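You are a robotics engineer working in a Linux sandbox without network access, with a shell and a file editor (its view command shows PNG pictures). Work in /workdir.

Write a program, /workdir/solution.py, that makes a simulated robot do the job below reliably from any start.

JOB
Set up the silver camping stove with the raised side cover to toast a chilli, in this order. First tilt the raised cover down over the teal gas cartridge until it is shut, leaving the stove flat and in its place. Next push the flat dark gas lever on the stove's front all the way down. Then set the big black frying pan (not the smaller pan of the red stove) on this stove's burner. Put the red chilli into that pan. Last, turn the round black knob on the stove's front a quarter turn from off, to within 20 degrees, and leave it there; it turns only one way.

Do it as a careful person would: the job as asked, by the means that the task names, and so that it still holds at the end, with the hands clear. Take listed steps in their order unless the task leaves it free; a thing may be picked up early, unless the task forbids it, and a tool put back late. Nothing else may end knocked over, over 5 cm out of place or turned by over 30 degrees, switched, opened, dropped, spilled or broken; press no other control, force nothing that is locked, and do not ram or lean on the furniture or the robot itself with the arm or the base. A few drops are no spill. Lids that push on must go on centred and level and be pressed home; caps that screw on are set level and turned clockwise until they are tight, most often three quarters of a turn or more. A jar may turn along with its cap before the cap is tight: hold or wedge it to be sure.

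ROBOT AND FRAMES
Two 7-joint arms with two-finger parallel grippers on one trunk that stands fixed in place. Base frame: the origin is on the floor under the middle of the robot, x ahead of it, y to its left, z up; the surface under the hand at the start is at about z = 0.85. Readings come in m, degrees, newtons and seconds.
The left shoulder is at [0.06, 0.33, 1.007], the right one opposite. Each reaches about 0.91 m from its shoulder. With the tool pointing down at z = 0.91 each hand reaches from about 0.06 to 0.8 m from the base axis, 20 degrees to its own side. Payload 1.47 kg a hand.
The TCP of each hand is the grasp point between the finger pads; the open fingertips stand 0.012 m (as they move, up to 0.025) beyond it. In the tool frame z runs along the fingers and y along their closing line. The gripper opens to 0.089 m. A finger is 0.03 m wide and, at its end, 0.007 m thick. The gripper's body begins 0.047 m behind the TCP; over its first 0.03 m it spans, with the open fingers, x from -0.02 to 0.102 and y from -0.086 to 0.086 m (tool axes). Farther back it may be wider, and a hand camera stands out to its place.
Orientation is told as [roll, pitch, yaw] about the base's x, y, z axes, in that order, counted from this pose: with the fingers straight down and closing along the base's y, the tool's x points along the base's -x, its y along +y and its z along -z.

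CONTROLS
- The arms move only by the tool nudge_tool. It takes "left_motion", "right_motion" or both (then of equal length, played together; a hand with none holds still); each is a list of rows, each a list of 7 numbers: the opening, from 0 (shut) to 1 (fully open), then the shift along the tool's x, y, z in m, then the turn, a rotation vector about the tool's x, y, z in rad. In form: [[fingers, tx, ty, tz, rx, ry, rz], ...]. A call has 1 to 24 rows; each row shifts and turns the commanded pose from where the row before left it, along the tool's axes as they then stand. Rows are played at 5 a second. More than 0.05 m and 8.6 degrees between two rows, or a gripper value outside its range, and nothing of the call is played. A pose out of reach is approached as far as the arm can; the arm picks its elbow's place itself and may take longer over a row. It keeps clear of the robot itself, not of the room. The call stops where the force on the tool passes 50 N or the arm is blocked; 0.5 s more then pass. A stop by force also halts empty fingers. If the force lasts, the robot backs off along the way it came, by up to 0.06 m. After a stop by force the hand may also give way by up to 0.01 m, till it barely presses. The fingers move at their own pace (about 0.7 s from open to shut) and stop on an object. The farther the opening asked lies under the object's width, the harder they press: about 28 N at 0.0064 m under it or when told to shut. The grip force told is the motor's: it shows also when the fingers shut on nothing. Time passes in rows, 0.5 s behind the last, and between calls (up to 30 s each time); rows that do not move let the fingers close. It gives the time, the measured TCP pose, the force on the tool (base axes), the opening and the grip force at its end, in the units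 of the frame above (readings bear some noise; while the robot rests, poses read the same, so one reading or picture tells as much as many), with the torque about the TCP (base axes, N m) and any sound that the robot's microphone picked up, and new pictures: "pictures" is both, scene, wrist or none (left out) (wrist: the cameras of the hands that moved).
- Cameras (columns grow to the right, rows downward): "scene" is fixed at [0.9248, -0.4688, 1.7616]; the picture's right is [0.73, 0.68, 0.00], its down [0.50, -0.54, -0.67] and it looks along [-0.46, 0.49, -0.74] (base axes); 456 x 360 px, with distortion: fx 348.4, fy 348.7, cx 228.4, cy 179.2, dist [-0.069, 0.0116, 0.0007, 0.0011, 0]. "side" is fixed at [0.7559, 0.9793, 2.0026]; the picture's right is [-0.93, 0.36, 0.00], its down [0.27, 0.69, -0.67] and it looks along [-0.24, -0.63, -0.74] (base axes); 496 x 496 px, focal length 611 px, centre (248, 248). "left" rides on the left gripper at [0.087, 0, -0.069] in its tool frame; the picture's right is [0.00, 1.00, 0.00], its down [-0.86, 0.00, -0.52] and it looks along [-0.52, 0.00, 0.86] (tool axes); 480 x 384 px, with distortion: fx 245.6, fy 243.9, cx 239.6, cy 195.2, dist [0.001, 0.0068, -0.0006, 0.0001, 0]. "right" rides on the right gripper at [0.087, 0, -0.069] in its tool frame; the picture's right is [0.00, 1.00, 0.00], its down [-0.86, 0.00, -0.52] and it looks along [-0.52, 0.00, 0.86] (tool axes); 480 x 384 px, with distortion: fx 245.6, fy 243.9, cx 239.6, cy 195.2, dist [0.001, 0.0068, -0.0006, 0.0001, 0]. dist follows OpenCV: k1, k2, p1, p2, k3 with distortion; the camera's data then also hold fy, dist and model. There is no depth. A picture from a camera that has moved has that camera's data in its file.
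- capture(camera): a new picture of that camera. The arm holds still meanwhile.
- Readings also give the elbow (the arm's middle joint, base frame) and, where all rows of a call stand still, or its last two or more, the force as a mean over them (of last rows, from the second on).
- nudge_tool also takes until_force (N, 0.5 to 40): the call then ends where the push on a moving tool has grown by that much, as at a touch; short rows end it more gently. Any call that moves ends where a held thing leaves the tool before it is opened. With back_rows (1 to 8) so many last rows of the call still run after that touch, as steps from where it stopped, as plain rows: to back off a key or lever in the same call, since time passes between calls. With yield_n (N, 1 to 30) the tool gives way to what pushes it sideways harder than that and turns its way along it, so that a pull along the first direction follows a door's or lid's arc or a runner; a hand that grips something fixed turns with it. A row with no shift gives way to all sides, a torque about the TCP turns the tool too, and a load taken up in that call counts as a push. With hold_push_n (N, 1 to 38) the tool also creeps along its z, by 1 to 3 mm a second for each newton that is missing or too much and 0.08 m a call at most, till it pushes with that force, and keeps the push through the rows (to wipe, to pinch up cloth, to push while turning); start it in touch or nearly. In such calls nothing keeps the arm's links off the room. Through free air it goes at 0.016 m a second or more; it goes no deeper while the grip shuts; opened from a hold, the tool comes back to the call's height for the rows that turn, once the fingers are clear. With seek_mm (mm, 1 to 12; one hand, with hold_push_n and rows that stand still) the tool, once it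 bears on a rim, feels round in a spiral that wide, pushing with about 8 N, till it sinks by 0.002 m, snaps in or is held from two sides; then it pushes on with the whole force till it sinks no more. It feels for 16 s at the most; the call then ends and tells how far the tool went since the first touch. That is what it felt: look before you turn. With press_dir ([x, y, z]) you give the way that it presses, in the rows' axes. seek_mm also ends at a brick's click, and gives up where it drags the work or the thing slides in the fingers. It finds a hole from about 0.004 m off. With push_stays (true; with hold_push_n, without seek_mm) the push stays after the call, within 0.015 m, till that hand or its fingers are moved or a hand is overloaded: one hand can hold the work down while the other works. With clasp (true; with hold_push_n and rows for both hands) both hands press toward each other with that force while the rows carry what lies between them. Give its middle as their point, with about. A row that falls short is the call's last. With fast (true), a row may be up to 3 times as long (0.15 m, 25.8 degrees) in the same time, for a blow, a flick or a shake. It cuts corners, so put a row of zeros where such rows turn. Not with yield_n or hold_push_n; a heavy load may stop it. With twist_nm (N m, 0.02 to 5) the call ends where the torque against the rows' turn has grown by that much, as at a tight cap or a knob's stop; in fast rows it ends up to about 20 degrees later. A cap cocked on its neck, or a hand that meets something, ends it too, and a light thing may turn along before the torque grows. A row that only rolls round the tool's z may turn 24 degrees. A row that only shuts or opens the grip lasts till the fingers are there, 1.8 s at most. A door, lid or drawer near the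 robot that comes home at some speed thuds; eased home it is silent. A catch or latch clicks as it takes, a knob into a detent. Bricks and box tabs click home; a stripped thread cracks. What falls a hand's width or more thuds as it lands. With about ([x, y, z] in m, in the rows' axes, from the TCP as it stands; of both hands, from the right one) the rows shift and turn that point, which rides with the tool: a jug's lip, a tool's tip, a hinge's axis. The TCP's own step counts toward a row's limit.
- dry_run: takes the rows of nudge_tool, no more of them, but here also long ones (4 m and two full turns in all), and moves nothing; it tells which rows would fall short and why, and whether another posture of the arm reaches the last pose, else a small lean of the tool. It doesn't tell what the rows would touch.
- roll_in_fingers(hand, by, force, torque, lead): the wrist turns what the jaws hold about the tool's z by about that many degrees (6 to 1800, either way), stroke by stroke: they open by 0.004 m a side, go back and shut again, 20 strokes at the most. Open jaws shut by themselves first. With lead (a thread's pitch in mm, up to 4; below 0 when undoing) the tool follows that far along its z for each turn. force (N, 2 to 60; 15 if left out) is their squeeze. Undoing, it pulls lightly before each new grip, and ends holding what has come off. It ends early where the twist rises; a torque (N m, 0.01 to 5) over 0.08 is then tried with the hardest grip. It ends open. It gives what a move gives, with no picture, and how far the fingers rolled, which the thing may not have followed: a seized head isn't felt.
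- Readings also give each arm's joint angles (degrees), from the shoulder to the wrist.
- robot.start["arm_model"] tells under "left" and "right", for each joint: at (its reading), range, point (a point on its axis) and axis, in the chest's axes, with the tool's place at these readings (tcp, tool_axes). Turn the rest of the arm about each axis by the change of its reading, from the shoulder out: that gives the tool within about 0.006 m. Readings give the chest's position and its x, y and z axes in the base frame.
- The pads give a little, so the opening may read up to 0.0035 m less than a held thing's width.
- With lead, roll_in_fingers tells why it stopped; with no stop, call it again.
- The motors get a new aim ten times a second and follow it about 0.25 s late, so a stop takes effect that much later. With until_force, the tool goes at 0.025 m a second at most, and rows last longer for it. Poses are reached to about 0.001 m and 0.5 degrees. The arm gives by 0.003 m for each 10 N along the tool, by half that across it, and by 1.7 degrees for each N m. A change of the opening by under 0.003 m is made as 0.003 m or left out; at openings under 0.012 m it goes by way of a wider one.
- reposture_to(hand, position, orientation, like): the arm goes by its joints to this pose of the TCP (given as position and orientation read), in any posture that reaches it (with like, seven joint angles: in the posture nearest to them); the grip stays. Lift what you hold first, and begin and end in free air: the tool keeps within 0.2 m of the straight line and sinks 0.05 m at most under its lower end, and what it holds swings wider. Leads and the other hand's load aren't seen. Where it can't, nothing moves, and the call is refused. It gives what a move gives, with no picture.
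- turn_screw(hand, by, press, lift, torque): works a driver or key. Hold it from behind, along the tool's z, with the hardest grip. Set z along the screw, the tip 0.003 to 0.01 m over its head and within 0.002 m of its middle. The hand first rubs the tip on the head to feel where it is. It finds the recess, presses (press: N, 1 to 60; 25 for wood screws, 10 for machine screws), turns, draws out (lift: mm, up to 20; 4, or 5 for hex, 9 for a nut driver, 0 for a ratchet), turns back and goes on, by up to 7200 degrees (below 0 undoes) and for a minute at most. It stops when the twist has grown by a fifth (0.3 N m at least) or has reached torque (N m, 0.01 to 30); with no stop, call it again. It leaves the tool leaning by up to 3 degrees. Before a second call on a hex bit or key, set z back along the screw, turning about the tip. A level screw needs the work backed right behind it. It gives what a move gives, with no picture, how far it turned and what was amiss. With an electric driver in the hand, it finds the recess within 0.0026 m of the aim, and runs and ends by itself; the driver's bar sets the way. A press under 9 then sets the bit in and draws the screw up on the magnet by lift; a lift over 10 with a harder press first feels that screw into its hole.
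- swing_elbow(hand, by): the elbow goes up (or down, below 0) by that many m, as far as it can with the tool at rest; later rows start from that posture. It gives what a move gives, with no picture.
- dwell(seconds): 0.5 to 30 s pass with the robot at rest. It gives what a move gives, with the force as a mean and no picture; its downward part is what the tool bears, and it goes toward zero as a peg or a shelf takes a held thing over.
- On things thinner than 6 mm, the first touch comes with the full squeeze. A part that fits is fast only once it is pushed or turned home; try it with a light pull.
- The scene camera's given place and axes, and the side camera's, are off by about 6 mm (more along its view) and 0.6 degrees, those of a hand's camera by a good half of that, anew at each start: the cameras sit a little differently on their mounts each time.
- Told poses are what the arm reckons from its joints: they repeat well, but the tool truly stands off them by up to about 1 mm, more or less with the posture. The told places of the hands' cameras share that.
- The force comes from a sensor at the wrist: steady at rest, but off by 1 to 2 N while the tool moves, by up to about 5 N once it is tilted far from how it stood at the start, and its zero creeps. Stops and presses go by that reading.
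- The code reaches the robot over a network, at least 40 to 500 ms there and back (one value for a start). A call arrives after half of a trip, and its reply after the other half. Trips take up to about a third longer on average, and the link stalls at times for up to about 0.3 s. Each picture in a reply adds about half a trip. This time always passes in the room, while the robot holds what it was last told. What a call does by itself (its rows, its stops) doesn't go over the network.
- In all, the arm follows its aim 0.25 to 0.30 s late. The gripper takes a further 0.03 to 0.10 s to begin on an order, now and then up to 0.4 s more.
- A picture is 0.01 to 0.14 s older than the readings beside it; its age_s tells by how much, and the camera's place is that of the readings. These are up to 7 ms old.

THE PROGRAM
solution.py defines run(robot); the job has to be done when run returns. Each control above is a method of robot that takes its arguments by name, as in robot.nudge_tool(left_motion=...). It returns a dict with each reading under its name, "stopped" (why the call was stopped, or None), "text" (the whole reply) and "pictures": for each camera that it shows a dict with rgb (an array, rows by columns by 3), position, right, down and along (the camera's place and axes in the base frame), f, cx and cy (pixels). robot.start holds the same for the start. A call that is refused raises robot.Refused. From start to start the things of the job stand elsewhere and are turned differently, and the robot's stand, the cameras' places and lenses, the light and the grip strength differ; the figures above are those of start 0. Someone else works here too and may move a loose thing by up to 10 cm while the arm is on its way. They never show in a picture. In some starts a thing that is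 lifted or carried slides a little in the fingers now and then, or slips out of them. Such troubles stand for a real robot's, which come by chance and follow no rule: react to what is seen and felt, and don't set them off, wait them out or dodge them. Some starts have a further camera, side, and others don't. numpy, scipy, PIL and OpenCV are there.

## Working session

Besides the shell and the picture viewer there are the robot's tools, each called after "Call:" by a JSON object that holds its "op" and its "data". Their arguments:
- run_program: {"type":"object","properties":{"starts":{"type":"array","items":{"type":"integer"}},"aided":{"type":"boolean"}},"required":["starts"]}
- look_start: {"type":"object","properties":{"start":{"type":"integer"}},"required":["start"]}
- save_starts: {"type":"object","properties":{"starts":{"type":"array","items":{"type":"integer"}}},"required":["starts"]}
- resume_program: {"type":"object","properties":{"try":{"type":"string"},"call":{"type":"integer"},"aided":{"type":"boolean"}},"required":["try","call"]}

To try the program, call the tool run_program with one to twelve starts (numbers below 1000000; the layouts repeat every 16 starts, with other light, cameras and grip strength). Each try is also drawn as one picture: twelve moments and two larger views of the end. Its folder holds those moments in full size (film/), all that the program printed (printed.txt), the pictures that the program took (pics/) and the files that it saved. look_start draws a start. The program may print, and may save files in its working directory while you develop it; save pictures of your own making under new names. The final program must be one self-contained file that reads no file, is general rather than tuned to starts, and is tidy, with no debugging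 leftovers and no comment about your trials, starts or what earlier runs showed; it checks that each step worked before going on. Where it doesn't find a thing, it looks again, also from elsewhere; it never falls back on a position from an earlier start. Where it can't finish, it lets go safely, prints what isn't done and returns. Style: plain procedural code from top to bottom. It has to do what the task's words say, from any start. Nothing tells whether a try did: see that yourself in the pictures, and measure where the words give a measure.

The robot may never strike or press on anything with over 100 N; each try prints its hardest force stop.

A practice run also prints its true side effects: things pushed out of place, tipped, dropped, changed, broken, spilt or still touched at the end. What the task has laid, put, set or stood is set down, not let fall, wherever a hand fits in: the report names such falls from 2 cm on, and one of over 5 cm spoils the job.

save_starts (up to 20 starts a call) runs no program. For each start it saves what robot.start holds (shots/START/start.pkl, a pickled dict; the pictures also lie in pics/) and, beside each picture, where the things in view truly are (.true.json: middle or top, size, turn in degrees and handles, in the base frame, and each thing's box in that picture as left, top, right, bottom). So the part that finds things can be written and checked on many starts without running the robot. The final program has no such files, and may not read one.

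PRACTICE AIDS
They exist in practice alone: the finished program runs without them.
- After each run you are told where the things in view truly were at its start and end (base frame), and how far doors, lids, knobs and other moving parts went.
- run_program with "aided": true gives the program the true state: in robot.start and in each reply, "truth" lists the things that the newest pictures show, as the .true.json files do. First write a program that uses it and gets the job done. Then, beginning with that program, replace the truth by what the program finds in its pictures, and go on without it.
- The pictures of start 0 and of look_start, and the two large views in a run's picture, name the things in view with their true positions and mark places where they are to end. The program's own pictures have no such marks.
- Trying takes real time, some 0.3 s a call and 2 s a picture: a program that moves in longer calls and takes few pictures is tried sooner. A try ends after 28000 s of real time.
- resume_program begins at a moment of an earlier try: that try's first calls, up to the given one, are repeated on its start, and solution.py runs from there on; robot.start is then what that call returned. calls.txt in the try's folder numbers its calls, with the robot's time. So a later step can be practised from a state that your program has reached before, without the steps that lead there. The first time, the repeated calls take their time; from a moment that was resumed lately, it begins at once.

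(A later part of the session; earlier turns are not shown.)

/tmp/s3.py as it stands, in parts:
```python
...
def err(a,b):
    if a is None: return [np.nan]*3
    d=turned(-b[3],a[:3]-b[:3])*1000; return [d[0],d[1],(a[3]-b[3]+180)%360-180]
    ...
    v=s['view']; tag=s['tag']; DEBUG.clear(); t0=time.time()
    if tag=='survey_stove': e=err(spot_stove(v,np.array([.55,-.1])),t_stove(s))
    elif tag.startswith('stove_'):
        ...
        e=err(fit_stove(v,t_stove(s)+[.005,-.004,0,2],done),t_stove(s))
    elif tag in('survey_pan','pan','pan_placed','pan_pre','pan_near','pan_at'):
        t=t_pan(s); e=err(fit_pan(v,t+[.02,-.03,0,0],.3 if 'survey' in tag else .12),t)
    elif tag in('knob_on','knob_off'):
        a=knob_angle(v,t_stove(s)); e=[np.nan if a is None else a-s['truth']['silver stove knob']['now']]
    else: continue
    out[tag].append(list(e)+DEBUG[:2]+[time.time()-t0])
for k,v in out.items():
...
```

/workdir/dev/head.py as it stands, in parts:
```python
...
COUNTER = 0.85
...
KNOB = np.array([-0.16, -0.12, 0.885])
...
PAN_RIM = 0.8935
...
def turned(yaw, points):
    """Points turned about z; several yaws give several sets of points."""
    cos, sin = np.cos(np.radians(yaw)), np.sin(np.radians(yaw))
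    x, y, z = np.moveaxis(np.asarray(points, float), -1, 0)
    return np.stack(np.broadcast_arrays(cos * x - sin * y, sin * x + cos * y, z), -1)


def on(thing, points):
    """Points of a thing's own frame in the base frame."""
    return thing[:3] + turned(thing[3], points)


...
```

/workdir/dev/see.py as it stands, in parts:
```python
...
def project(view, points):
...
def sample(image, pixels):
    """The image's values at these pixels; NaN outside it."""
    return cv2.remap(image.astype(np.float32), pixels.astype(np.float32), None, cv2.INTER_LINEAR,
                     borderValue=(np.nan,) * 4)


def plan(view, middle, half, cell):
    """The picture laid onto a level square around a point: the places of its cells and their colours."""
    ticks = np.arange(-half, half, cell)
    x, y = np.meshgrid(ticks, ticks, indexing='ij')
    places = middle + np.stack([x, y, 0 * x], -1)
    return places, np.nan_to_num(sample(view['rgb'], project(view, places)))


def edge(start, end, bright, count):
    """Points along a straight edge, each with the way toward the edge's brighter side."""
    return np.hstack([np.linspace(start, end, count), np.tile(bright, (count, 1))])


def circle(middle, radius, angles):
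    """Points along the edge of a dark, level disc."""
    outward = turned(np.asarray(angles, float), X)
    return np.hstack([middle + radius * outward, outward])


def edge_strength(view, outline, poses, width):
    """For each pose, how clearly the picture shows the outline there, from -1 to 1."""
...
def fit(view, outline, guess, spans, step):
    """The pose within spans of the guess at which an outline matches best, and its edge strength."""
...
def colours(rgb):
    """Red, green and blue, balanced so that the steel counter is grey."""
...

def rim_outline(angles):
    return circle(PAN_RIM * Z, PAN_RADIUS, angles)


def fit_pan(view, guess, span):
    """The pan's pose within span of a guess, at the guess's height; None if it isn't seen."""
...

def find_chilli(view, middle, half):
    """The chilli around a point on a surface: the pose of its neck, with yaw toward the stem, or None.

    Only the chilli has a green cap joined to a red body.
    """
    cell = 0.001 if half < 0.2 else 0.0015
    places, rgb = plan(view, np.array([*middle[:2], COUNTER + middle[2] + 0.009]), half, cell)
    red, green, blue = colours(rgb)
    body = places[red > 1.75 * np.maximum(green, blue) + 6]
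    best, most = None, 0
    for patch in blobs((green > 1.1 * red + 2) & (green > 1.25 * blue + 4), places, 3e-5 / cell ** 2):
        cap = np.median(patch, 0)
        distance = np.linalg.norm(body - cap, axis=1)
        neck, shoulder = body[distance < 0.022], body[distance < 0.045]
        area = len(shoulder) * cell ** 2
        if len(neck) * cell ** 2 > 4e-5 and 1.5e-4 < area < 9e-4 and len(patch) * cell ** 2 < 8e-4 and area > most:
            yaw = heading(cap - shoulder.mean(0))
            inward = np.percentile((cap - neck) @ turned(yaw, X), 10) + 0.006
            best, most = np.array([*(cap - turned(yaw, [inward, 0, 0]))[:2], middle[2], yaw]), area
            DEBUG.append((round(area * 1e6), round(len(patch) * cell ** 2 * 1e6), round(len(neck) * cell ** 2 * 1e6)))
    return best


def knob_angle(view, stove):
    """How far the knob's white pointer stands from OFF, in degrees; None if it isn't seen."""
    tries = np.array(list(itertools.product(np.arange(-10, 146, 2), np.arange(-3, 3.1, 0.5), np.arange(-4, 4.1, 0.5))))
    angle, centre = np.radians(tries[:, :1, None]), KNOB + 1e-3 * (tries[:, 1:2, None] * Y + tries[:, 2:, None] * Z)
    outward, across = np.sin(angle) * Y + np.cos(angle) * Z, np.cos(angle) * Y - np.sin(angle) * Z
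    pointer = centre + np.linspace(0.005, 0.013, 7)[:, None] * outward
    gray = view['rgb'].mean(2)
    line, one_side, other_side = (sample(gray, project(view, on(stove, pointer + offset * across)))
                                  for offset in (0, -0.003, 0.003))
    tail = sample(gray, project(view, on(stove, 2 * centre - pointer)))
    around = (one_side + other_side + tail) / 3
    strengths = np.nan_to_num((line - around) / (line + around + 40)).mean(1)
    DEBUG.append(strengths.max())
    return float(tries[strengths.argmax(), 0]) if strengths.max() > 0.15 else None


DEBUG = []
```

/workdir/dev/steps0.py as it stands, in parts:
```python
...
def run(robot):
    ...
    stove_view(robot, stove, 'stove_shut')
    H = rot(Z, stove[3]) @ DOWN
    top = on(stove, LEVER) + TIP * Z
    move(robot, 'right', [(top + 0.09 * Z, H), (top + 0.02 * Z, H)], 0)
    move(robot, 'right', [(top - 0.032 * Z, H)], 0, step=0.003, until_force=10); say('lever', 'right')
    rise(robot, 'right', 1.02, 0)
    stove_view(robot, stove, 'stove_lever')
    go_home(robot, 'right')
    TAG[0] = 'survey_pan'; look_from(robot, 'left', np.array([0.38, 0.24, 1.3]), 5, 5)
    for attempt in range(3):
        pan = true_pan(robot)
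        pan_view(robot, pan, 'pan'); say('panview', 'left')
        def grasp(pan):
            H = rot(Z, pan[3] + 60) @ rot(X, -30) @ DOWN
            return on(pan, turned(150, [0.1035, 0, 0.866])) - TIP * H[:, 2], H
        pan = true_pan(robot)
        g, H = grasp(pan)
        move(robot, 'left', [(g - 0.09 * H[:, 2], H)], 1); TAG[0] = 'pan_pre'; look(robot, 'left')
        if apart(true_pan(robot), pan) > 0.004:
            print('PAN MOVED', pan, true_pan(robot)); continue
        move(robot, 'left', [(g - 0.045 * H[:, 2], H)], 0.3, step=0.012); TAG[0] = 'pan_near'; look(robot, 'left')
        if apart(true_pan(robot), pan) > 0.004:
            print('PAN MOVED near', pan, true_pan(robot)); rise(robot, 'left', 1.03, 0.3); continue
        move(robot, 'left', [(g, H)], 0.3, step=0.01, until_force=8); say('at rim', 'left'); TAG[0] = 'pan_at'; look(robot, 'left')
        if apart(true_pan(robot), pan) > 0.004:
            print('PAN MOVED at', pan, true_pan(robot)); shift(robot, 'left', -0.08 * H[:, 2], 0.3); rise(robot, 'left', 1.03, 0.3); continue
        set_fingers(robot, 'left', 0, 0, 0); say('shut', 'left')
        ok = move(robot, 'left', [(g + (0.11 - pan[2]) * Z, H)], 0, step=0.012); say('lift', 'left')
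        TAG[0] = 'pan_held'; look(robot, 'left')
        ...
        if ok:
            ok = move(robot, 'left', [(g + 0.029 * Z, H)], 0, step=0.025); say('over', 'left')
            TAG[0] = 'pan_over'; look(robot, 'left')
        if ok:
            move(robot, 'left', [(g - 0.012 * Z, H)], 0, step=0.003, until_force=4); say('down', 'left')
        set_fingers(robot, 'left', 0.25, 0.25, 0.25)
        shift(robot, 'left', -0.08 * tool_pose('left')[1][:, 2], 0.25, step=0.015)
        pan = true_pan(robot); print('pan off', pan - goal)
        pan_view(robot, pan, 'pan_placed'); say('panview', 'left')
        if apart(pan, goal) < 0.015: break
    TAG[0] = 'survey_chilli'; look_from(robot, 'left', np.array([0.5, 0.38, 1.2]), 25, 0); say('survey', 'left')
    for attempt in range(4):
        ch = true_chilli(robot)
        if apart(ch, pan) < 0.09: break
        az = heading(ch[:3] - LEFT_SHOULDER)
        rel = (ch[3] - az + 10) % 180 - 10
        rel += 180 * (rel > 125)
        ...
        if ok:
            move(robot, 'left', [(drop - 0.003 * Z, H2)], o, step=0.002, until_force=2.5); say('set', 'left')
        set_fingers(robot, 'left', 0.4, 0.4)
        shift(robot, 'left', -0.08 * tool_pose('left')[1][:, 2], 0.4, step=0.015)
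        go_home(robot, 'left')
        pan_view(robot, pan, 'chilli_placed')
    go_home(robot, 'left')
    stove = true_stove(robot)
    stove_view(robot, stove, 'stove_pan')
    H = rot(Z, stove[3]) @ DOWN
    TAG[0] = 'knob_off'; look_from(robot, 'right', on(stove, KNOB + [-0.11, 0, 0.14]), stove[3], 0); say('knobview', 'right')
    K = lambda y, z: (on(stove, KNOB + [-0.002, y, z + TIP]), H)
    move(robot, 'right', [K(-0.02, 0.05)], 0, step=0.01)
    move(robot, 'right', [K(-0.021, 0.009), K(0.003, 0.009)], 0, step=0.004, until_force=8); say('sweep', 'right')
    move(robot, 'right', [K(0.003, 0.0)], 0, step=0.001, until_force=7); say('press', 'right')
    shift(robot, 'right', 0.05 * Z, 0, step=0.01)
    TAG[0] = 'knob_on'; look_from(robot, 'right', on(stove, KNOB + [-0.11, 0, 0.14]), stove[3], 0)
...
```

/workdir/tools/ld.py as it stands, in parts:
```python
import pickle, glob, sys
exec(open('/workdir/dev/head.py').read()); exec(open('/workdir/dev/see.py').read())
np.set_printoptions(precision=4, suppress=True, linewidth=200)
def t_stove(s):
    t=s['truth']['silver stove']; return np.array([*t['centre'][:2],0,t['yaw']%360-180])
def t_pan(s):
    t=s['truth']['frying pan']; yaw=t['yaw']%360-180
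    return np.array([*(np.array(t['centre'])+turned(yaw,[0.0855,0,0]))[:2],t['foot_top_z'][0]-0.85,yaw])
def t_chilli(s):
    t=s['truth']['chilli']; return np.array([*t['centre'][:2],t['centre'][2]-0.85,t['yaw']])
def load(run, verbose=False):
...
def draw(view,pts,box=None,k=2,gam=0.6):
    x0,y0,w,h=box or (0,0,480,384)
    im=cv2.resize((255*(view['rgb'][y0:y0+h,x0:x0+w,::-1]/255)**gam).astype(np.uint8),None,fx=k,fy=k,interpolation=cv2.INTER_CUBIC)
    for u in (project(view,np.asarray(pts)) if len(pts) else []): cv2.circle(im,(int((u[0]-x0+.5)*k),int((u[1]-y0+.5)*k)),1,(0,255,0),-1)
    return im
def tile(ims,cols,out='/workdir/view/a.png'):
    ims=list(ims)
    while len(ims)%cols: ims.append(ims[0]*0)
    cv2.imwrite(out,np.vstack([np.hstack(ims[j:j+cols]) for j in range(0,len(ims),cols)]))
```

View /workdir/view/a.png

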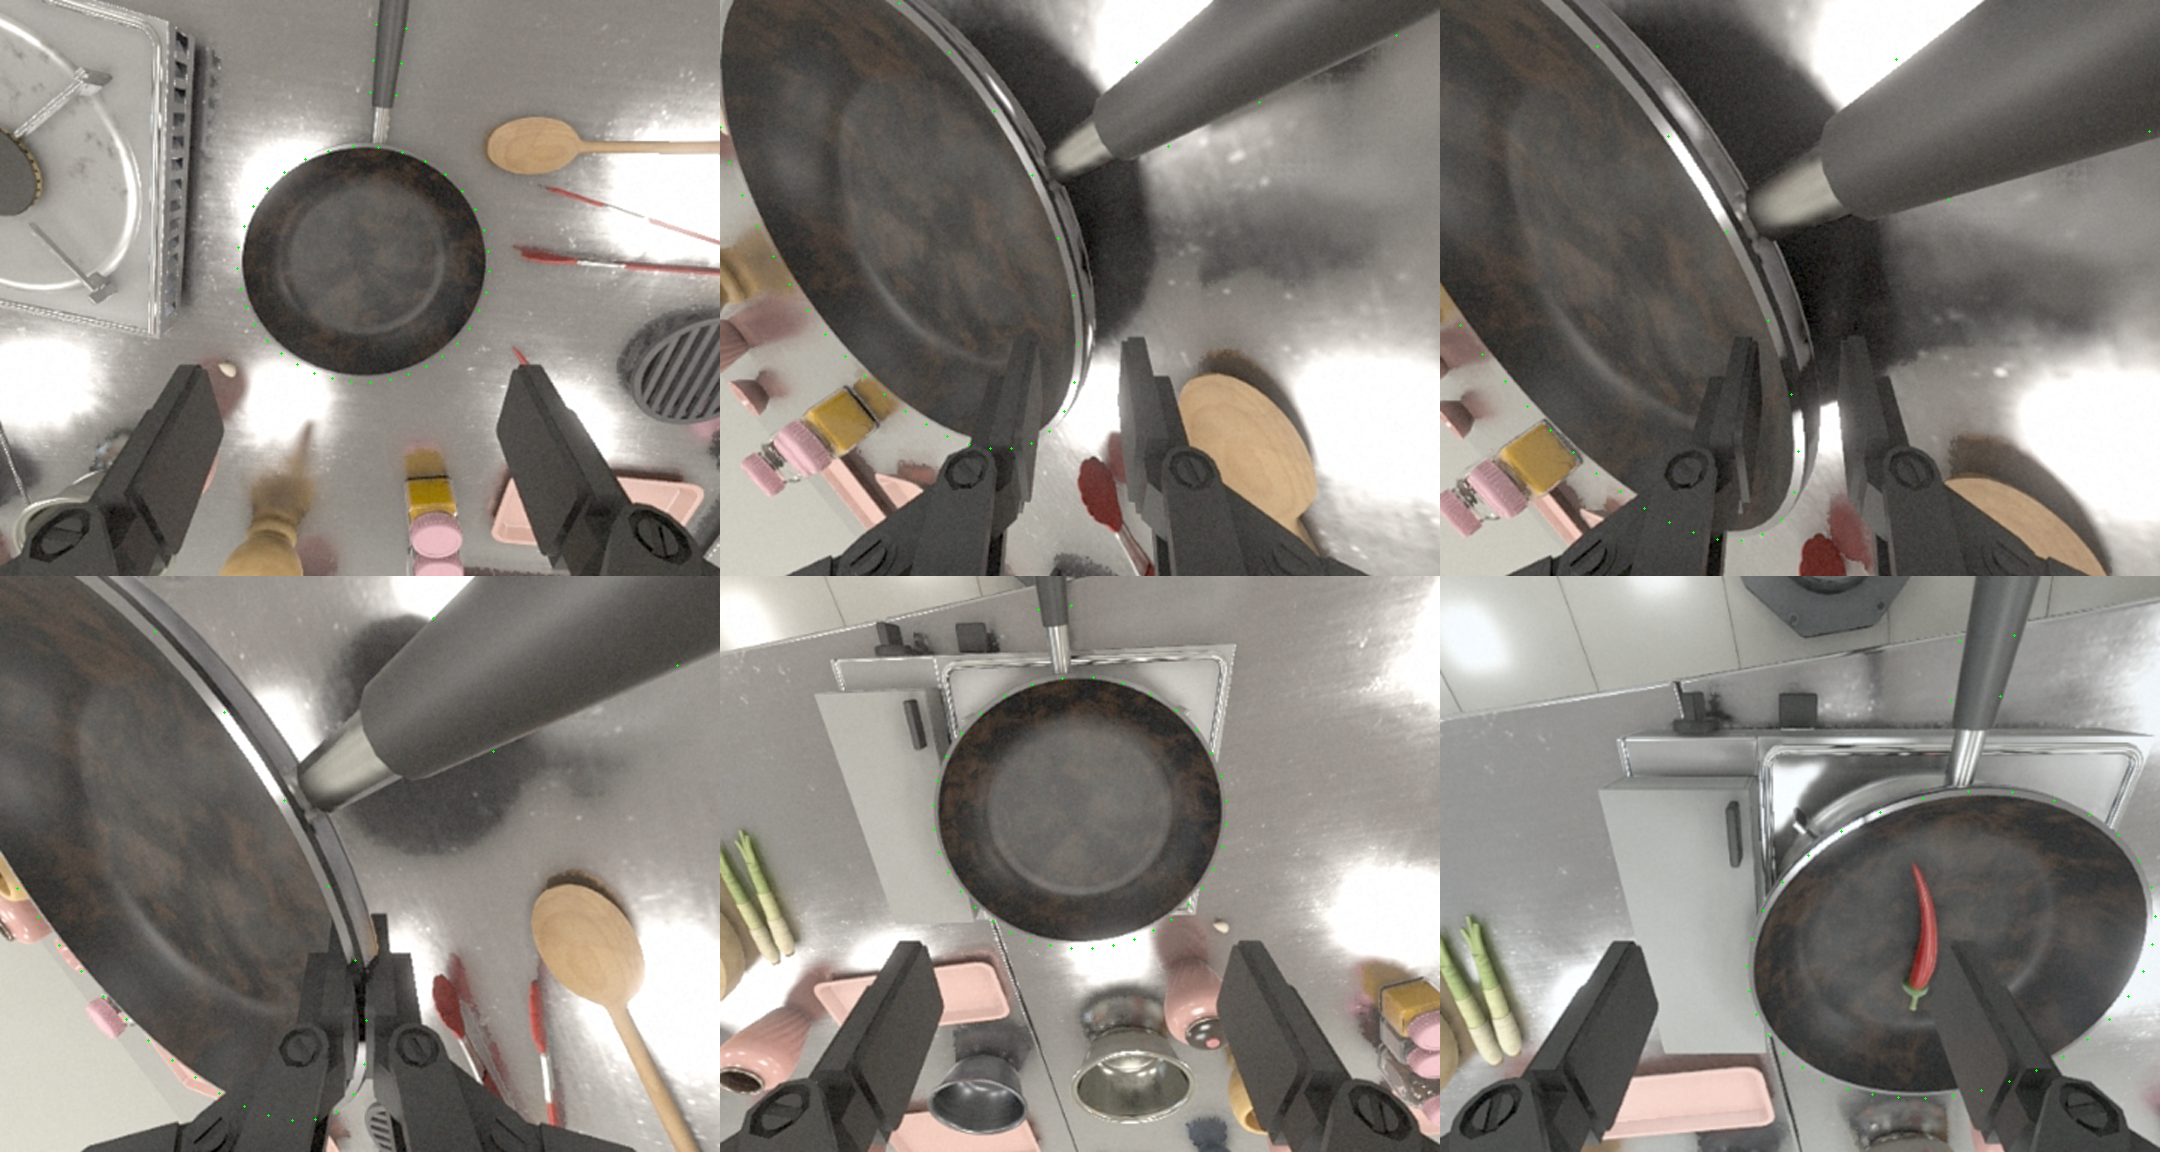

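```bash
cd /workdir && cat > /tmp/s5.py <<'E'
exec(open('/workdir/tools/ld.py').read())
R=[load(r) for r in sorted(glob.glob('runs/01[23]*'))]
V=[s for S in R for s in S if s['tag'] in('survey_pan','pan','pan_placed','pan_pre','pan_near','pan_at','stove_pan')]
G=np.array(list(itertools.product(np.arange(-6,3.1,1),[0],np.arange(-8,3.1,1),[0])))*1e-3
for r in np.arange(.113,.1201,.001):
    sc=np.mean([edge_strength(s['view'],circle(PAN_RIM*Z,r,np.arange(0,360,6)),t_pan(s)+np.c_[turned(t_pan(s)[3],G[:,:3]),G[:,3]],1.5) for s in V],0)
    print(round(r,4),G[sc.argmax()],sc.max())
V=[s for S in R for s in S if s['tag'] in('survey_pan','pan','stove_pan','home') and (s['cam']=='left' or s['tag']=='stove_pan')]
for x in(-.155,-.18,-.22,-.26,-.285):
  best=[]
  for w in np.arange(.008,.015,.0005):
    for z in np.arange(.884,.915,.003):
      o=np.vstack([edge([x-.005,sd*w,z],[x+.005,sd*w,z],sd*Y,3) for sd in(-1,1)])
      best.append((np.mean([edge_strength(s['view'],o,t_pan(s)[None],1.3)[0] for s in V[::2]]),w,z))
  print(x,np.array(max(best)))
E
time python3 /tmp/s5.py
```

```text
0.113 [-0.005  0.     0.001  0.   ] 0.53347963
0.114 [-0.004  0.     0.     0.   ] 0.59241533
0.115 [-0.003  0.    -0.001  0.   ] 0.61579293
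0.116 [-0.001  0.    -0.002  0.   ] 0.6115136
0.117 [ 0.     0.    -0.003  0.   ] 0.57178384
0.118 [ 0.002  0.    -0.004  0.   ] 0.50331193
0.119 [ 0.003  0.    -0.005  0.   ] 0.43039662
0.12 [ 0.002  0.    -0.008  0.   ] 0.36288956
-0.155 [0.5105 0.009  0.884 ]
-0.18 [0.5204 0.01   0.887 ]
-0.22 [0.3765 0.0115 0.884 ]
-0.26 [0.1974 0.01   0.905 ]
-0.285 [0.1487 0.01   0.908 ]
real	1m20.970s
user	1m20.864s
sys	0m0.197s
```

```bash
cd /workdir && python3 - <<'E'
s=open('dev/see.py').read()
a=s.index('def rim_outline'); b=s.index('def find_chilli')
s=s[:a]+'''def fit_rim(view, guess, span):
    """The pan's pose within span of a guess, with the guess's lift and yaw, and its edge strength."""
    inside = circle(0.892 * Z, 0.1155, np.arange(0, 360, 6))
    return fit(view, inside, guess, [span, span, 0, 0], 0.008)


def fit_handle(view, pan):
    """The pan's pose with the yaw at which its handle shows, and the edge strength."""
    handle = np.vstack([edge([-0.152, side * 0.009, 0.885], [-0.22, side * 0.011, 0.892], side * Y, 20)
                        for side in (-1, 1)])
    pan, strength = fit(view, handle, [*pan[:3], 0], [0, 0, 0, 180], 0.004)
    return pan, strength


'''+s[b:]
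open('dev/see.py','w').write(s)
s=open('/tmp/s3.py').read()
s=s.replace("t=t_pan(s); e=err(fit_pan(v,t+[.02,-.03,0,0],.3 if 'survey' in tag else .12),t)","t=t_pan(s); p,a=fit_rim(v,t+[.02,-.03,0,0],.3 if 'survey' in tag else .12); p,b=fit_handle(v,p); e=err(p,t)+[a,b]")
s=s.replace("if tag=='survey_stove'","if tag=='stove_pan': tag='panS'\n    if tag.startswith(('stove','survey_stove')): continue\n    if tag=='survey_stove'").replace("'pan_at'):","'pan_at','panS'):")
s=s.replace("    else: continue\n","""    elif 'chilli' in tag:
        t=t_chilli(s); g=t+[*turned(t[3],[.022,0,0])[:2],0,0]; g[2]=t[2]-.009
        if tag in('survey_chilli','chilli_placed'): g[2]=0 if g[2]<.04 else .085
        if tag in('chilli_pre','chilli_near','chilli_at'): g[2]=0
        c=find_chilli(v,np.array([.68,.35,g[2]]) if 'survey' in tag else g+[.01,.01,0,0],.3 if 'survey' in tag else .15); e=err(c,g)
        if c is None or max(map(abs,e))>12: print(s['id'],tag,np.round(e,1),DEBUG)
        D=DEBUG[-1] if DEBUG else [np.nan]*3; e+=list(D); DEBUG.clear()
    else: continue
    if tag=='knob_on' and abs(e[0])>4: print(s['id'],e)
""")
open('/tmp/s3.py','w').write(s)
E
time python3 /tmp/s3.py
```

```text
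012_start0:14 survey_chilli [nan nan nan] []
012_start0:17 chilli_grip [nan nan nan] []
012_start0:19 chilli_over [nan nan nan] []
012_start9:17 chilli_grip [nan nan nan] []
012_start9:18 chilli_held [nan nan nan] []
012_start9:19 chilli_over [nan nan nan] []
012_start9:20 chilli_placed [  1.2 -11.6  22.6] [(468, 135, 161)]
012_start9:22 chilli_near [nan nan nan] []
013_start2:16 survey_chilli [nan nan nan] []
013_start2:20 chilli_grip [nan nan nan] []
013_start2:21 chilli_held [nan nan nan] []
013_start2:22 chilli_over [nan nan nan] []
013_start2:26 [-10.900000000000006]
013_start3:23 chilli_placed [nan nan nan] []
013_start3:26 chilli_at [nan nan nan] []
013_start3:27 chilli_grip [nan nan nan] []
013_start3:28 chilli_held [ -1.4   2.1 -16.1] [(171, 290, 83)]
013_start3:29 chilli_over [ -2.3   1.6 -14.2] [(172, 312, 93)]
013_start4:21 chilli_at [nan nan nan] []
013_start4:22 chilli_grip [nan nan nan] []
013_start4:23 chilli_held [nan nan nan] []
013_start4:24 chilli_over [nan nan nan] []
013_start5:20 chilli_near [nan nan nan] []
013_start5:21 chilli_at [nan nan nan] []
013_start5:22 chilli_grip [nan nan nan] []
013_start5:23 chilli_held [nan nan nan] []
013_start6:16 survey_chilli [nan nan nan] []
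013_start6:19 chilli_at [nan nan nan] []
013_start6:21 chilli_held [nan nan nan] []
013_start6:23 chilli_placed [nan nan nan] []
013_start6:25 chilli_near [nan nan nan] []
013_start6:26 chilli_at [nan nan nan] []
013_start6:27 chilli_grip [nan nan nan] []
013_start6:28 chilli_held [nan nan nan] []
survey_pan n 10 nan 0 
  mean [ -2.55  -0.4  -15.4    0.89   0.66   0.18] min [ -4.5   -3.   -77.4    0.85   0.28   0.14] max [-0.25  2.25  0.1   0.93  0.84  0.21]
pan n 10 nan 0 
  mean [-2.5  -0.4  -7.78  0.91  0.59  0.08] min [ -4.    -2.5  -77.3    0.87   0.34   0.06] max [-0.25  1.75  0.1   0.93  0.7   0.1 ]
pan_pre n 10 nan 0 
  mean [ -2.42  -1.27 -65.17   0.67   0.28   0.09] min [ -9.25  -3.75 -74.     0.47   0.23   0.08] max [0.5  0.75 0.5  0.82 0.37 0.1 ]
pan_placed n 10 nan 0 
  mean [-2.36  0.11 32.09  0.77  0.25  0.08] min [  -3.94   -2.32 -175.5     0.58    0.1     0.06] max [ -0.21   3.43 141.6    0.91   0.61   0.09]
survey_chilli n 10 nan 3 
  mean [  3.55   0.1   -2.96 636.71 140.71 220.     0.05] min [  1.54  -2.49  -9.45 538.    36.   169.     0.04] max [  6.88   3.41   5.01 695.   200.   248.     0.06]
chilli_pre n 15 nan 0 
  mean [  4.11   0.03  -2.5  542.07 146.13 198.6    0.03] min [ -3.09  -2.5  -11.8  393.    36.   129.     0.03] max [  7.06   1.95  11.89 655.   254.   266.     0.04]
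chilli_near n 15 nan 3 
  mean [  2.99   0.16  -2.48 472.75 161.75 178.33   0.03] min [-10.47  -2.65 -11.47 227.    43.   110.     0.03] max [  8.31   2.19   9.66 595.   264.   232.     0.04]
chilli_grip n 13 nan 7 
  mean [ -0.8   -1.01  -0.71 423.67 236.17 117.5    0.03] min [ -6.62  -1.99  -4.58 240.    31.    48.     0.02] max [  3.03   0.91  10.61 525.   291.   169.     0.04]
chilli_held n 13 nan 6 
  mean [ -1.02  -0.21  -3.84 346.14 223.86 116.43   0.03] min [ -7.18  -1.64 -16.14 171.    37.    44.     0.02] max [  7.47   2.12  10.34 491.   295.   173.     0.04]
chilli_over n 13 nan 4 
  mean [  1.96  -0.19  -5.68 404.11 215.56 115.     0.03] min [ -6.68  -2.31 -14.16 172.    38.    46.     0.03] max [  8.95   1.55   4.45 523.   312.   160.     0.04]
chilli_placed n 13 nan 2 
  mean [  4.58  -0.88  -2.47 579.09 175.55 182.55   0.03] min [  1.23 -11.64 -10.97 457.   117.   148.     0.02] max [  8.     3.97  22.57 697.   230.   217.     0.05]
panS n 10 nan 0 
  mean [-1.85 -0.01 23.18  0.65  0.2   0.08] min [  -3.89   -1.67 -134.1     0.39    0.12    0.07] max [  0.22   1.05 131.     0.79   0.28   0.1 ]
knob_off n 10 nan 0 
  mean [-0.6   0.52  0.1 ] min [-2.    0.47  0.08] max [2.   0.55 0.11]
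knob_on n 10 nan 0 
  mean [-0.53  0.48  0.1 ] min [-10.9    0.4    0.08] max [3.4  0.55 0.12]
pan_near n 8 nan 0 
  mean [  -2.81   -1.47 -131.74    0.51    0.15    0.09] min [  -9.25   -3.75 -154.5     0.42    0.11    0.06] max [-1.25  0.25 -0.2   0.59  0.32  0.1 ]
pan_at n 8 nan 0 
  mean [  -2.91   -1.25 -149.67    0.35    0.11    0.09] min [  -9.75   -4.75 -156.5     0.27    0.08    0.07] max [  -1.5     1.5  -147.9     0.42    0.14    0.1 ]
chilli_at n 10 nan 5 
  mean [  1.19   0.02  -2.61 405.4  208.2  123.4    0.03] min [ -2.61  -1.34  -4.66 343.    34.    98.     0.02] max [  8.12   0.9    0.77 474.   295.   152.     0.04]
real	0m12.860s
user	0m11.255s
sys	0m1.833s
```

```bash
cd /workdir && cat > /tmp/s6.py <<'E'
exec(open('/workdir/tools/ld.py').read())
C={}
def get(i):
    r,n=i.split(':'); C.setdefault(r,None); C[r]=C[r] or load('runs/'+r); return C[r][int(n)-1]
ims=[];ms=[]
for i in '012_start0:14 013_start2:16 013_start6:16 012_start9:22 013_start5:20 013_start6:19 013_start4:21 013_start2:21 013_start6:23'.split():
    s=get(i); t=t_chilli(s); P,rgb=plan(s['view'],t[:3]+[0,0,.85],.075,.001); r,g,b=colours(rgb)
    m=np.dstack([0*r,(g>1.1*r+2)&(g>1.25*b+4),r>1.75*np.maximum(g,b)+6])*255
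    ims.append(cv2.resize((255*(rgb[...,::-1].clip(0,255)/255)**.7).astype(np.uint8),None,fx=1.5,fy=1.5)); ms.append(cv2.resize(m.astype(np.uint8),None,fx=1.5,fy=1.5))
    c=np.linalg.norm(P-(t[:3]+[0,0,.85]+turned(t[3],[.032,0,0])),axis=2)<.003; d=np.linalg.norm(P-(t[:3]+[0,0,.85]+turned(t[3],[.012,0,0])),axis=2)<.003
    print(i,np.round([r[c].mean(),g[c].mean(),b[c].mean()]),np.round([r[d].mean(),g[d].mean(),b[d].mean()]))
top=np.vstack([np.hstack(ims),np.hstack(ms)])
ims=[]
for run in sorted(glob.glob('runs/01[23]*')):
  for s in load(run):
    if s['tag']=='pan':
        p,_=fit_handle(s['view'],t_pan(s)); 
        if abs(p[3])>5 or len(ims)<3: ims.append(draw(s['view'],[],box=(100,0,337,260),k=1.5)); print(s['id'],p[3])
bot=np.hstack(ims[-4:]); bot=cv2.resize(bot,(top.shape[1],bot.shape[0]))
cv2.imwrite('view/a.png',np.vstack([top,bot]))
E
python3 /tmp/s6.py
```

```text
012_start0:14 [151.  54.  46.] [170.  53.  52.]
013_start2:16 [134.  52.  48.] [145.  54.  53.]
013_start6:16 [93. 37. 30.] [117.  42.  41.]
012_start9:22 [69. 94. 59.] [133.  80.  82.]
013_start5:20 [89. 54. 54.] [104.  36.  35.]
013_start6:19 [81. 48. 46.] [65. 22. 21.]
013_start4:21 [89. 49. 48.] [86. 33. 33.]
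013_start2:21 [55. 37. 33.] [75. 30. 30.]
013_start6:23 [147.  90.  88.] [135.  66.  65.]
012_start0:9 -0.30000000000000004
012_start9:9 0.9
013_start11:9 -76.80000000000001
013_start3:9 -77.00000000000001
```

View /workdir/view/a.png

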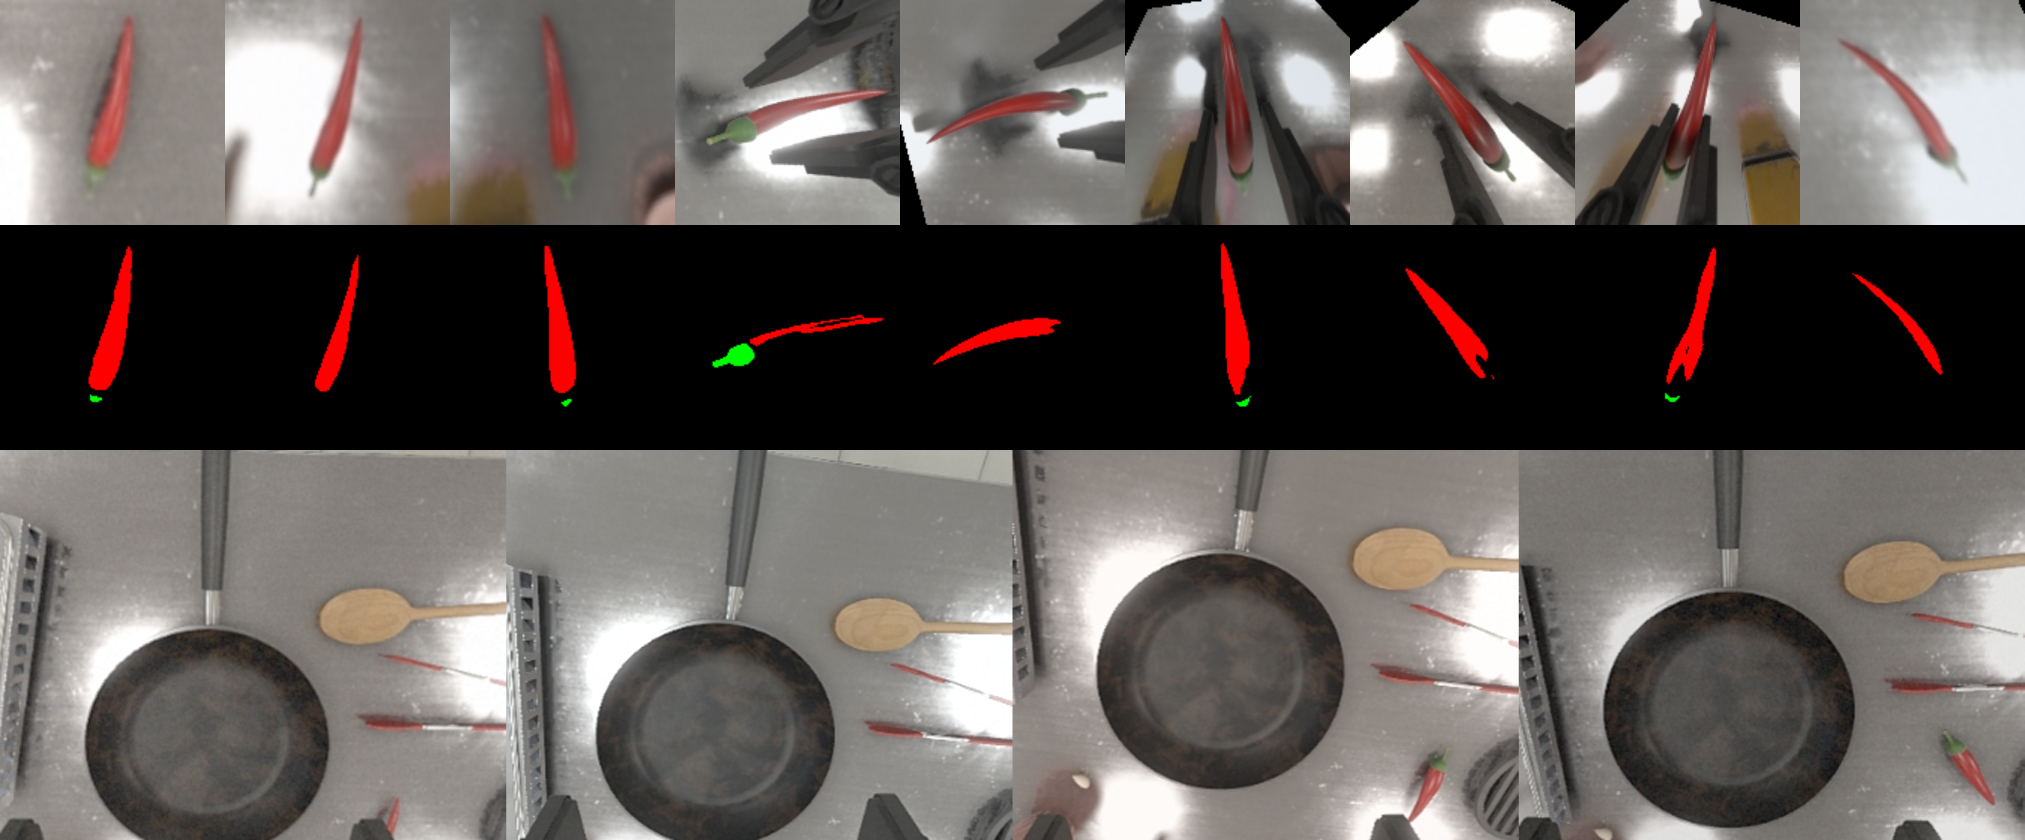

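```bash
cd /workdir && python3 - <<'E'
s=open('dev/see.py').read()
a=s.index('def fit_handle'); b=s.index('def knob_angle')
s=s[:a]+'''def handle_yaw(view, pan):
    """The pan's yaw, from the dark bar of its handle; None if that isn't seen."""
    yaws = np.arange(-180.0, 180.0)
    bar = np.linspace([-0.155, 0, 0.886], [-0.235, 0, 0.894], 12)
    value = cv2.GaussianBlur(view['rgb'].max(2), (0, 0), 0.8)
    lines = [sample(value, project(view, pan[:3] + turned(yaws[:, None], bar + offset * Y)))
             for offset in (-0.017, 0.017, -0.005, 0, 0.005)]
    beside, dark = np.min(lines[:2], 0), np.max(lines[2:], 0)
    strengths = np.nan_to_num((beside - dark) / (beside + dark + 20)).mean(1)
    DEBUG.append((strengths.max(), strengths[abs(yaws - yaws[strengths.argmax()]) > 15].max()))
    return yaws[strengths.argmax()] if strengths.max() > 0.04 else None


def find_chilli(view, middle, half, needs_cap=True):
    """The chilli within half of a point on a surface, or None.

    Its pose is that of the thick part behind the cap, with the yaw toward the stem. The green cap
    at the end of the red body tells it from other red things.
    """
    cell = 0.0015
    places, rgb = plan(view, np.array([*middle[:2], COUNTER + middle[2] + 0.009]), half + 0.05, cell)
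    red, green, blue = colours(rgb)
    redness = (red > 1.5 * np.maximum(green, blue) + 6).astype(np.float32)
    greenness = np.clip(np.minimum(green - red, green - blue) / (green + 20) - 0.015, 0, 0.1)
    ticks = np.arange(-30, 31) * cell
    patch = np.stack([*np.meshgrid(ticks, ticks, indexing='ij'), np.zeros((61, 61))], -1)
    near = np.abs(places - middle[:3])[..., :2].max(2) < half
    best = (0, None, None)
    for yaw in range(0, 360, 10):
        along, across, _ = np.moveaxis(turned(-yaw, patch), -1, 0)
        body = (along > -0.045) & (along < 0) & (abs(across) < 0.005)
        cap = (along > 0) & (along < 0.025) & (abs(across) < 0.008)
        shape = cv2.filter2D(redness, -1, body / body.sum() - cap / cap.sum())
        capped = cv2.filter2D(greenness, -1, cap / cap.sum())
        score = (shape + np.minimum(40 * capped, 0.2)) * near * (shape > 0.55) * (capped > CAP * needs_cap - 1e-6)
        index = np.unravel_index(score.argmax(), score.shape)
        if score[index] > best[0]:
            best = (score[index], places[index], yaw)
            DEBUG[:] = [(shape[index], capped[index] * 1000, 0)]
    _, neck, yaw = best
    if neck is None:
        return None
    body = turned(-yaw, places[redness > 0] - neck)
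    body = body[(body[:, 0] > -0.04) & (body[:, 0] < -0.003) & (abs(body[:, 1]) < 0.014)]
    slope, aside = np.polyfit(body[:, 0] + 0.013, body[:, 1], 1)
    return np.array([*(neck + turned(yaw, [-0.013, aside, 0]))[:2], middle[2], yaw + np.degrees(np.arctan(slope))])


CAP = 0.002
'''+s[b:]
open('dev/see.py','w').write(s)
s=open('/tmp/s3.py').read()
s=s.replace("p,b=fit_handle(v,p); e=err(p,t)+[a,b]","y=handle_yaw(v,p); p[3]=np.nan if y is None else y; e=err(p,t)+[a,*DEBUG.pop()]")
s=s.replace(".3 if 'survey' in tag else .15); e=err(c,g)",".3 if 'survey' in tag else .12 if tag in('chilli_pre','chilli_placed') else .025, tag in('survey_chilli','chilli_pre','chilli_placed')); e=err(c,g)")
s=s.replace("elif 'chilli' in tag:","elif tag in('survey_chilli','chilli_pre','chilli_placed','chilli_near','chilli_at'):")
s=s.replace("'pan_pre','pan_near','pan_at',","")
open('/tmp/s3.py','w').write(s)
E
time python3 /tmp/s3.py 2>&1 | grep -v -i warn
```

```text
012_start9:16 chilli_near [-16.5  -1.2  -0.5] [(np.float32(0.994382), np.float32(21.231096), 0)]
012_start9:20 chilli_placed [ -1.8 -14.2   9.3] [(np.float32(0.995), np.float32(27.928452), 0)]
013_start2:26 [-10.900000000000006]
013_start3:23 chilli_placed [nan nan nan] []
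013_start6:23 chilli_placed [nan nan nan] []
survey_pan n 10 nan 0 
  mean [-2.55 -0.4  -0.6   0.89  0.18  0.05  0.16] min [-4.5  -3.   -1.    0.85  0.06  0.01  0.12] max [-0.25  2.25  1.    0.93  0.27  0.08  0.2 ]
pan n 10 nan 0 
  mean [-2.5  -0.4   0.2   0.91  0.12  0.03  0.06] min [-4.   -2.5  -1.    0.87  0.06  0.    0.05] max [-0.25  1.75  1.    0.93  0.16  0.06  0.08]
pan_placed n 10 nan 0 
  mean [-2.36  0.11 -0.25  0.77  0.03  0.01  0.06] min [-3.94 -2.32 -1.    0.58  0.    0.    0.05] max [-0.21  3.43  1.    0.91  0.1   0.03  0.08]
survey_chilli n 10 nan 0 
  mean [ 0.09 -0.34 -3.32  0.99 40.02  0.    1.21] min [ -4.28  -3.7  -11.64   0.97   5.11   0.     1.04] max [ 2.97  3.52  7.4   1.   59.3   0.    1.35]
chilli_pre n 15 nan 0 
  mean [-0.36  0.13 -3.65  0.96 42.79  0.    0.28] min [ -5.71  -2.79 -10.27   0.83  19.06   0.     0.21] max [ 3.03  2.36  5.69  1.   68.47  0.    0.31]
chilli_near n 15 nan 0 
  mean [-2.55  0.11 -4.07  0.92 41.95  0.    0.11] min [-16.54  -3.01  -9.36   0.61   7.23   0.     0.09] max [ 3.82  3.26  1.06  1.   69.93  0.    0.14]
chilli_placed n 13 nan 2 
  mean [-0.33 -0.61 -3.92  0.99 52.46  0.    0.27] min [ -1.81 -14.18 -10.     0.98  27.93   0.     0.21] max [ 3.36  4.89  9.54  1.   65.86  0.    0.32]
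panS n 10 nan 0 
  mean [-1.85 -0.01 -2.3   0.65  0.09  0.03  0.06] min [-3.89 -1.67 -3.    0.39  0.07  0.    0.05] max [ 0.22  1.05 -1.    0.79  0.12  0.05  0.08]
knob_off n 10 nan 0 
  mean [-0.6   0.52  0.11] min [-2.    0.47  0.08] max [2.   0.55 0.12]
knob_on n 10 nan 0 
  mean [-0.53  0.48  0.1 ] min [-10.9    0.4    0.08] max [3.4  0.55 0.13]
chilli_at n 10 nan 0 
  mean [-3.09  0.12 -4.86  0.87 39.63  0.    0.11] min [-9.64 -3.79 -7.08  0.64  9.    0.    0.09] max [ 4.29  3.66 -1.85  0.99 72.51  0.    0.14]
real	0m29.295s
user	0m28.010s
sys	0m1.500s
```

```bash
cd /workdir && cat > /tmp/s7.py <<'E'
exec(open('/workdir/tools/ld.py').read())
R=[load(r) for r in sorted(glob.glob('runs/01[23]*'))]
V=[s for S in R for s in S if s['tag'] in('survey_pan','pan','stove_pan')]
def hs(view,pan,side,ins,red):
    yaws=np.arange(-180.,180.); bar=np.linspace([-0.155,0,0.886],[-0.235,0,0.894],12)
    value=cv2.GaussianBlur(view['rgb'].max(2),(0,0),0.8)
    L=[sample(value,project(view,pan[:3]+turned(yaws[:,None],bar+o*Y))) for o in(-side,side,*ins)]
    b,d=np.min(L[:2],0),red(L[2:],0); st=np.nan_to_num((b-d)/(b+d+20)).mean(1)
    k=abs(yaws-pan[3])<4; return st[k].max(),st[abs(yaws-pan[3])>15].max()
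for side in(.014,.017):
  for ins,red in(((-.005,0,.005),np.max),((-.006,0,.006),np.mean),((-.0065,.0065),np.max),((-.007,.007),np.mean)):
    a=np.array([hs(s['view'],t_pan(s)-[.002,0,0,0],side,ins,red) for s in V]); print(side,ins,red.__name__,a[:,0].min().round(3),a[:,1].max().round(3),(a[:,0]-a[:,1]).min().round(3),(a[:,0]/a[:,1]).min().round(2))
CAP=0
res=[]
for S in R:
  for s in S:
    if s['tag'] in('survey_chilli','survey_pan','pan','chilli_pre') or s['tag']=='home' and s['cam']=='left':
        if 'chilli' not in s['truth']: continue
        v=dict(s['view']); t=t_chilli(s); rgb=v['rgb'].copy()
        u=project(v,on(t,np.array([[-.06,0,.85],[.06,0,.85]]))); w=int(.03*245/np.linalg.norm(t[:3]+[0,0,.85]-v['position']))+3
        cv2.line(rgb,tuple(map(int,u[0])),tuple(map(int,u[1])),(100,100,100),w); v['rgb']=rgb
        for CAP in(.004,.002,.0005):
            DEBUG.clear(); c=find_chilli(v,np.array([.68,.4,0]),.3)
            if c is not None: print(s['id'],s['tag'],c.round(2),np.round(DEBUG[0],2)); break
E
time python3 /tmp/s7.py 2>&1 | grep -v -i warn
cat > /tmp/s8.py <<'E'
exec(open('/workdir/tools/ld.py').read())
s=load('runs/013_start2')[25]; print(s['tag'],s['truth']['silver stove knob']['now'],knob_angle(s['view'],t_stove(s)))
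u=project(s['view'],on(t_stove(s),KNOB)).astype(int); tile([draw(s['view'],[],box=(u[0]-40,u[1]-30,80,60),k=8)],1)
E
python3 /tmp/s8.py
```

```text
  a=np.array([hs(s['view'],t_pan(s)-[.002,0,0,0],side,ins,red) for s in V]); print(side,ins,red.__name__,a[:,0].min().round(3),a[:,1].max().round(3),(a[:,0]-a[:,1]).min().round(3),(a[:,0]/a[:,1]).min().round(2))
0.014 (-0.005, 0, 0.005) max -0.034 0.065 -0.053 -1.84
0.014 (-0.006, 0, 0.006) mean 0.042 0.111 -0.046 0.59
0.014 (-0.0065, 0.0065) max -0.026 0.05 -0.038 -694.66
0.014 (-0.007, 0.007) mean 0.029 0.078 -0.049 0.37
0.017 (-0.005, 0, 0.005) max 0.055 0.085 0.009 1.12
0.017 (-0.006, 0, 0.006) mean 0.083 0.129 0.023 1.18
0.017 (-0.0065, 0.0065) max 0.097 0.071 0.052 -348.54
0.017 (-0.007, 0.007) mean 0.104 0.096 0.063 1.67
012_start9:21 chilli_pre [ 0.55  0.58  0.   73.74] [0.62 0.53 0.  ]
013_start14:17 chilli_pre [ 0.56  0.63  0.   97.21] [0.62 2.   0.  ]
013_start7:17 chilli_pre [ 0.49  0.6   0.   26.98] [1.   0.59 0.  ]
knob_on 90.9 80.0
real	3m19.175s
user	3m16.859s
sys	0m2.802s
```

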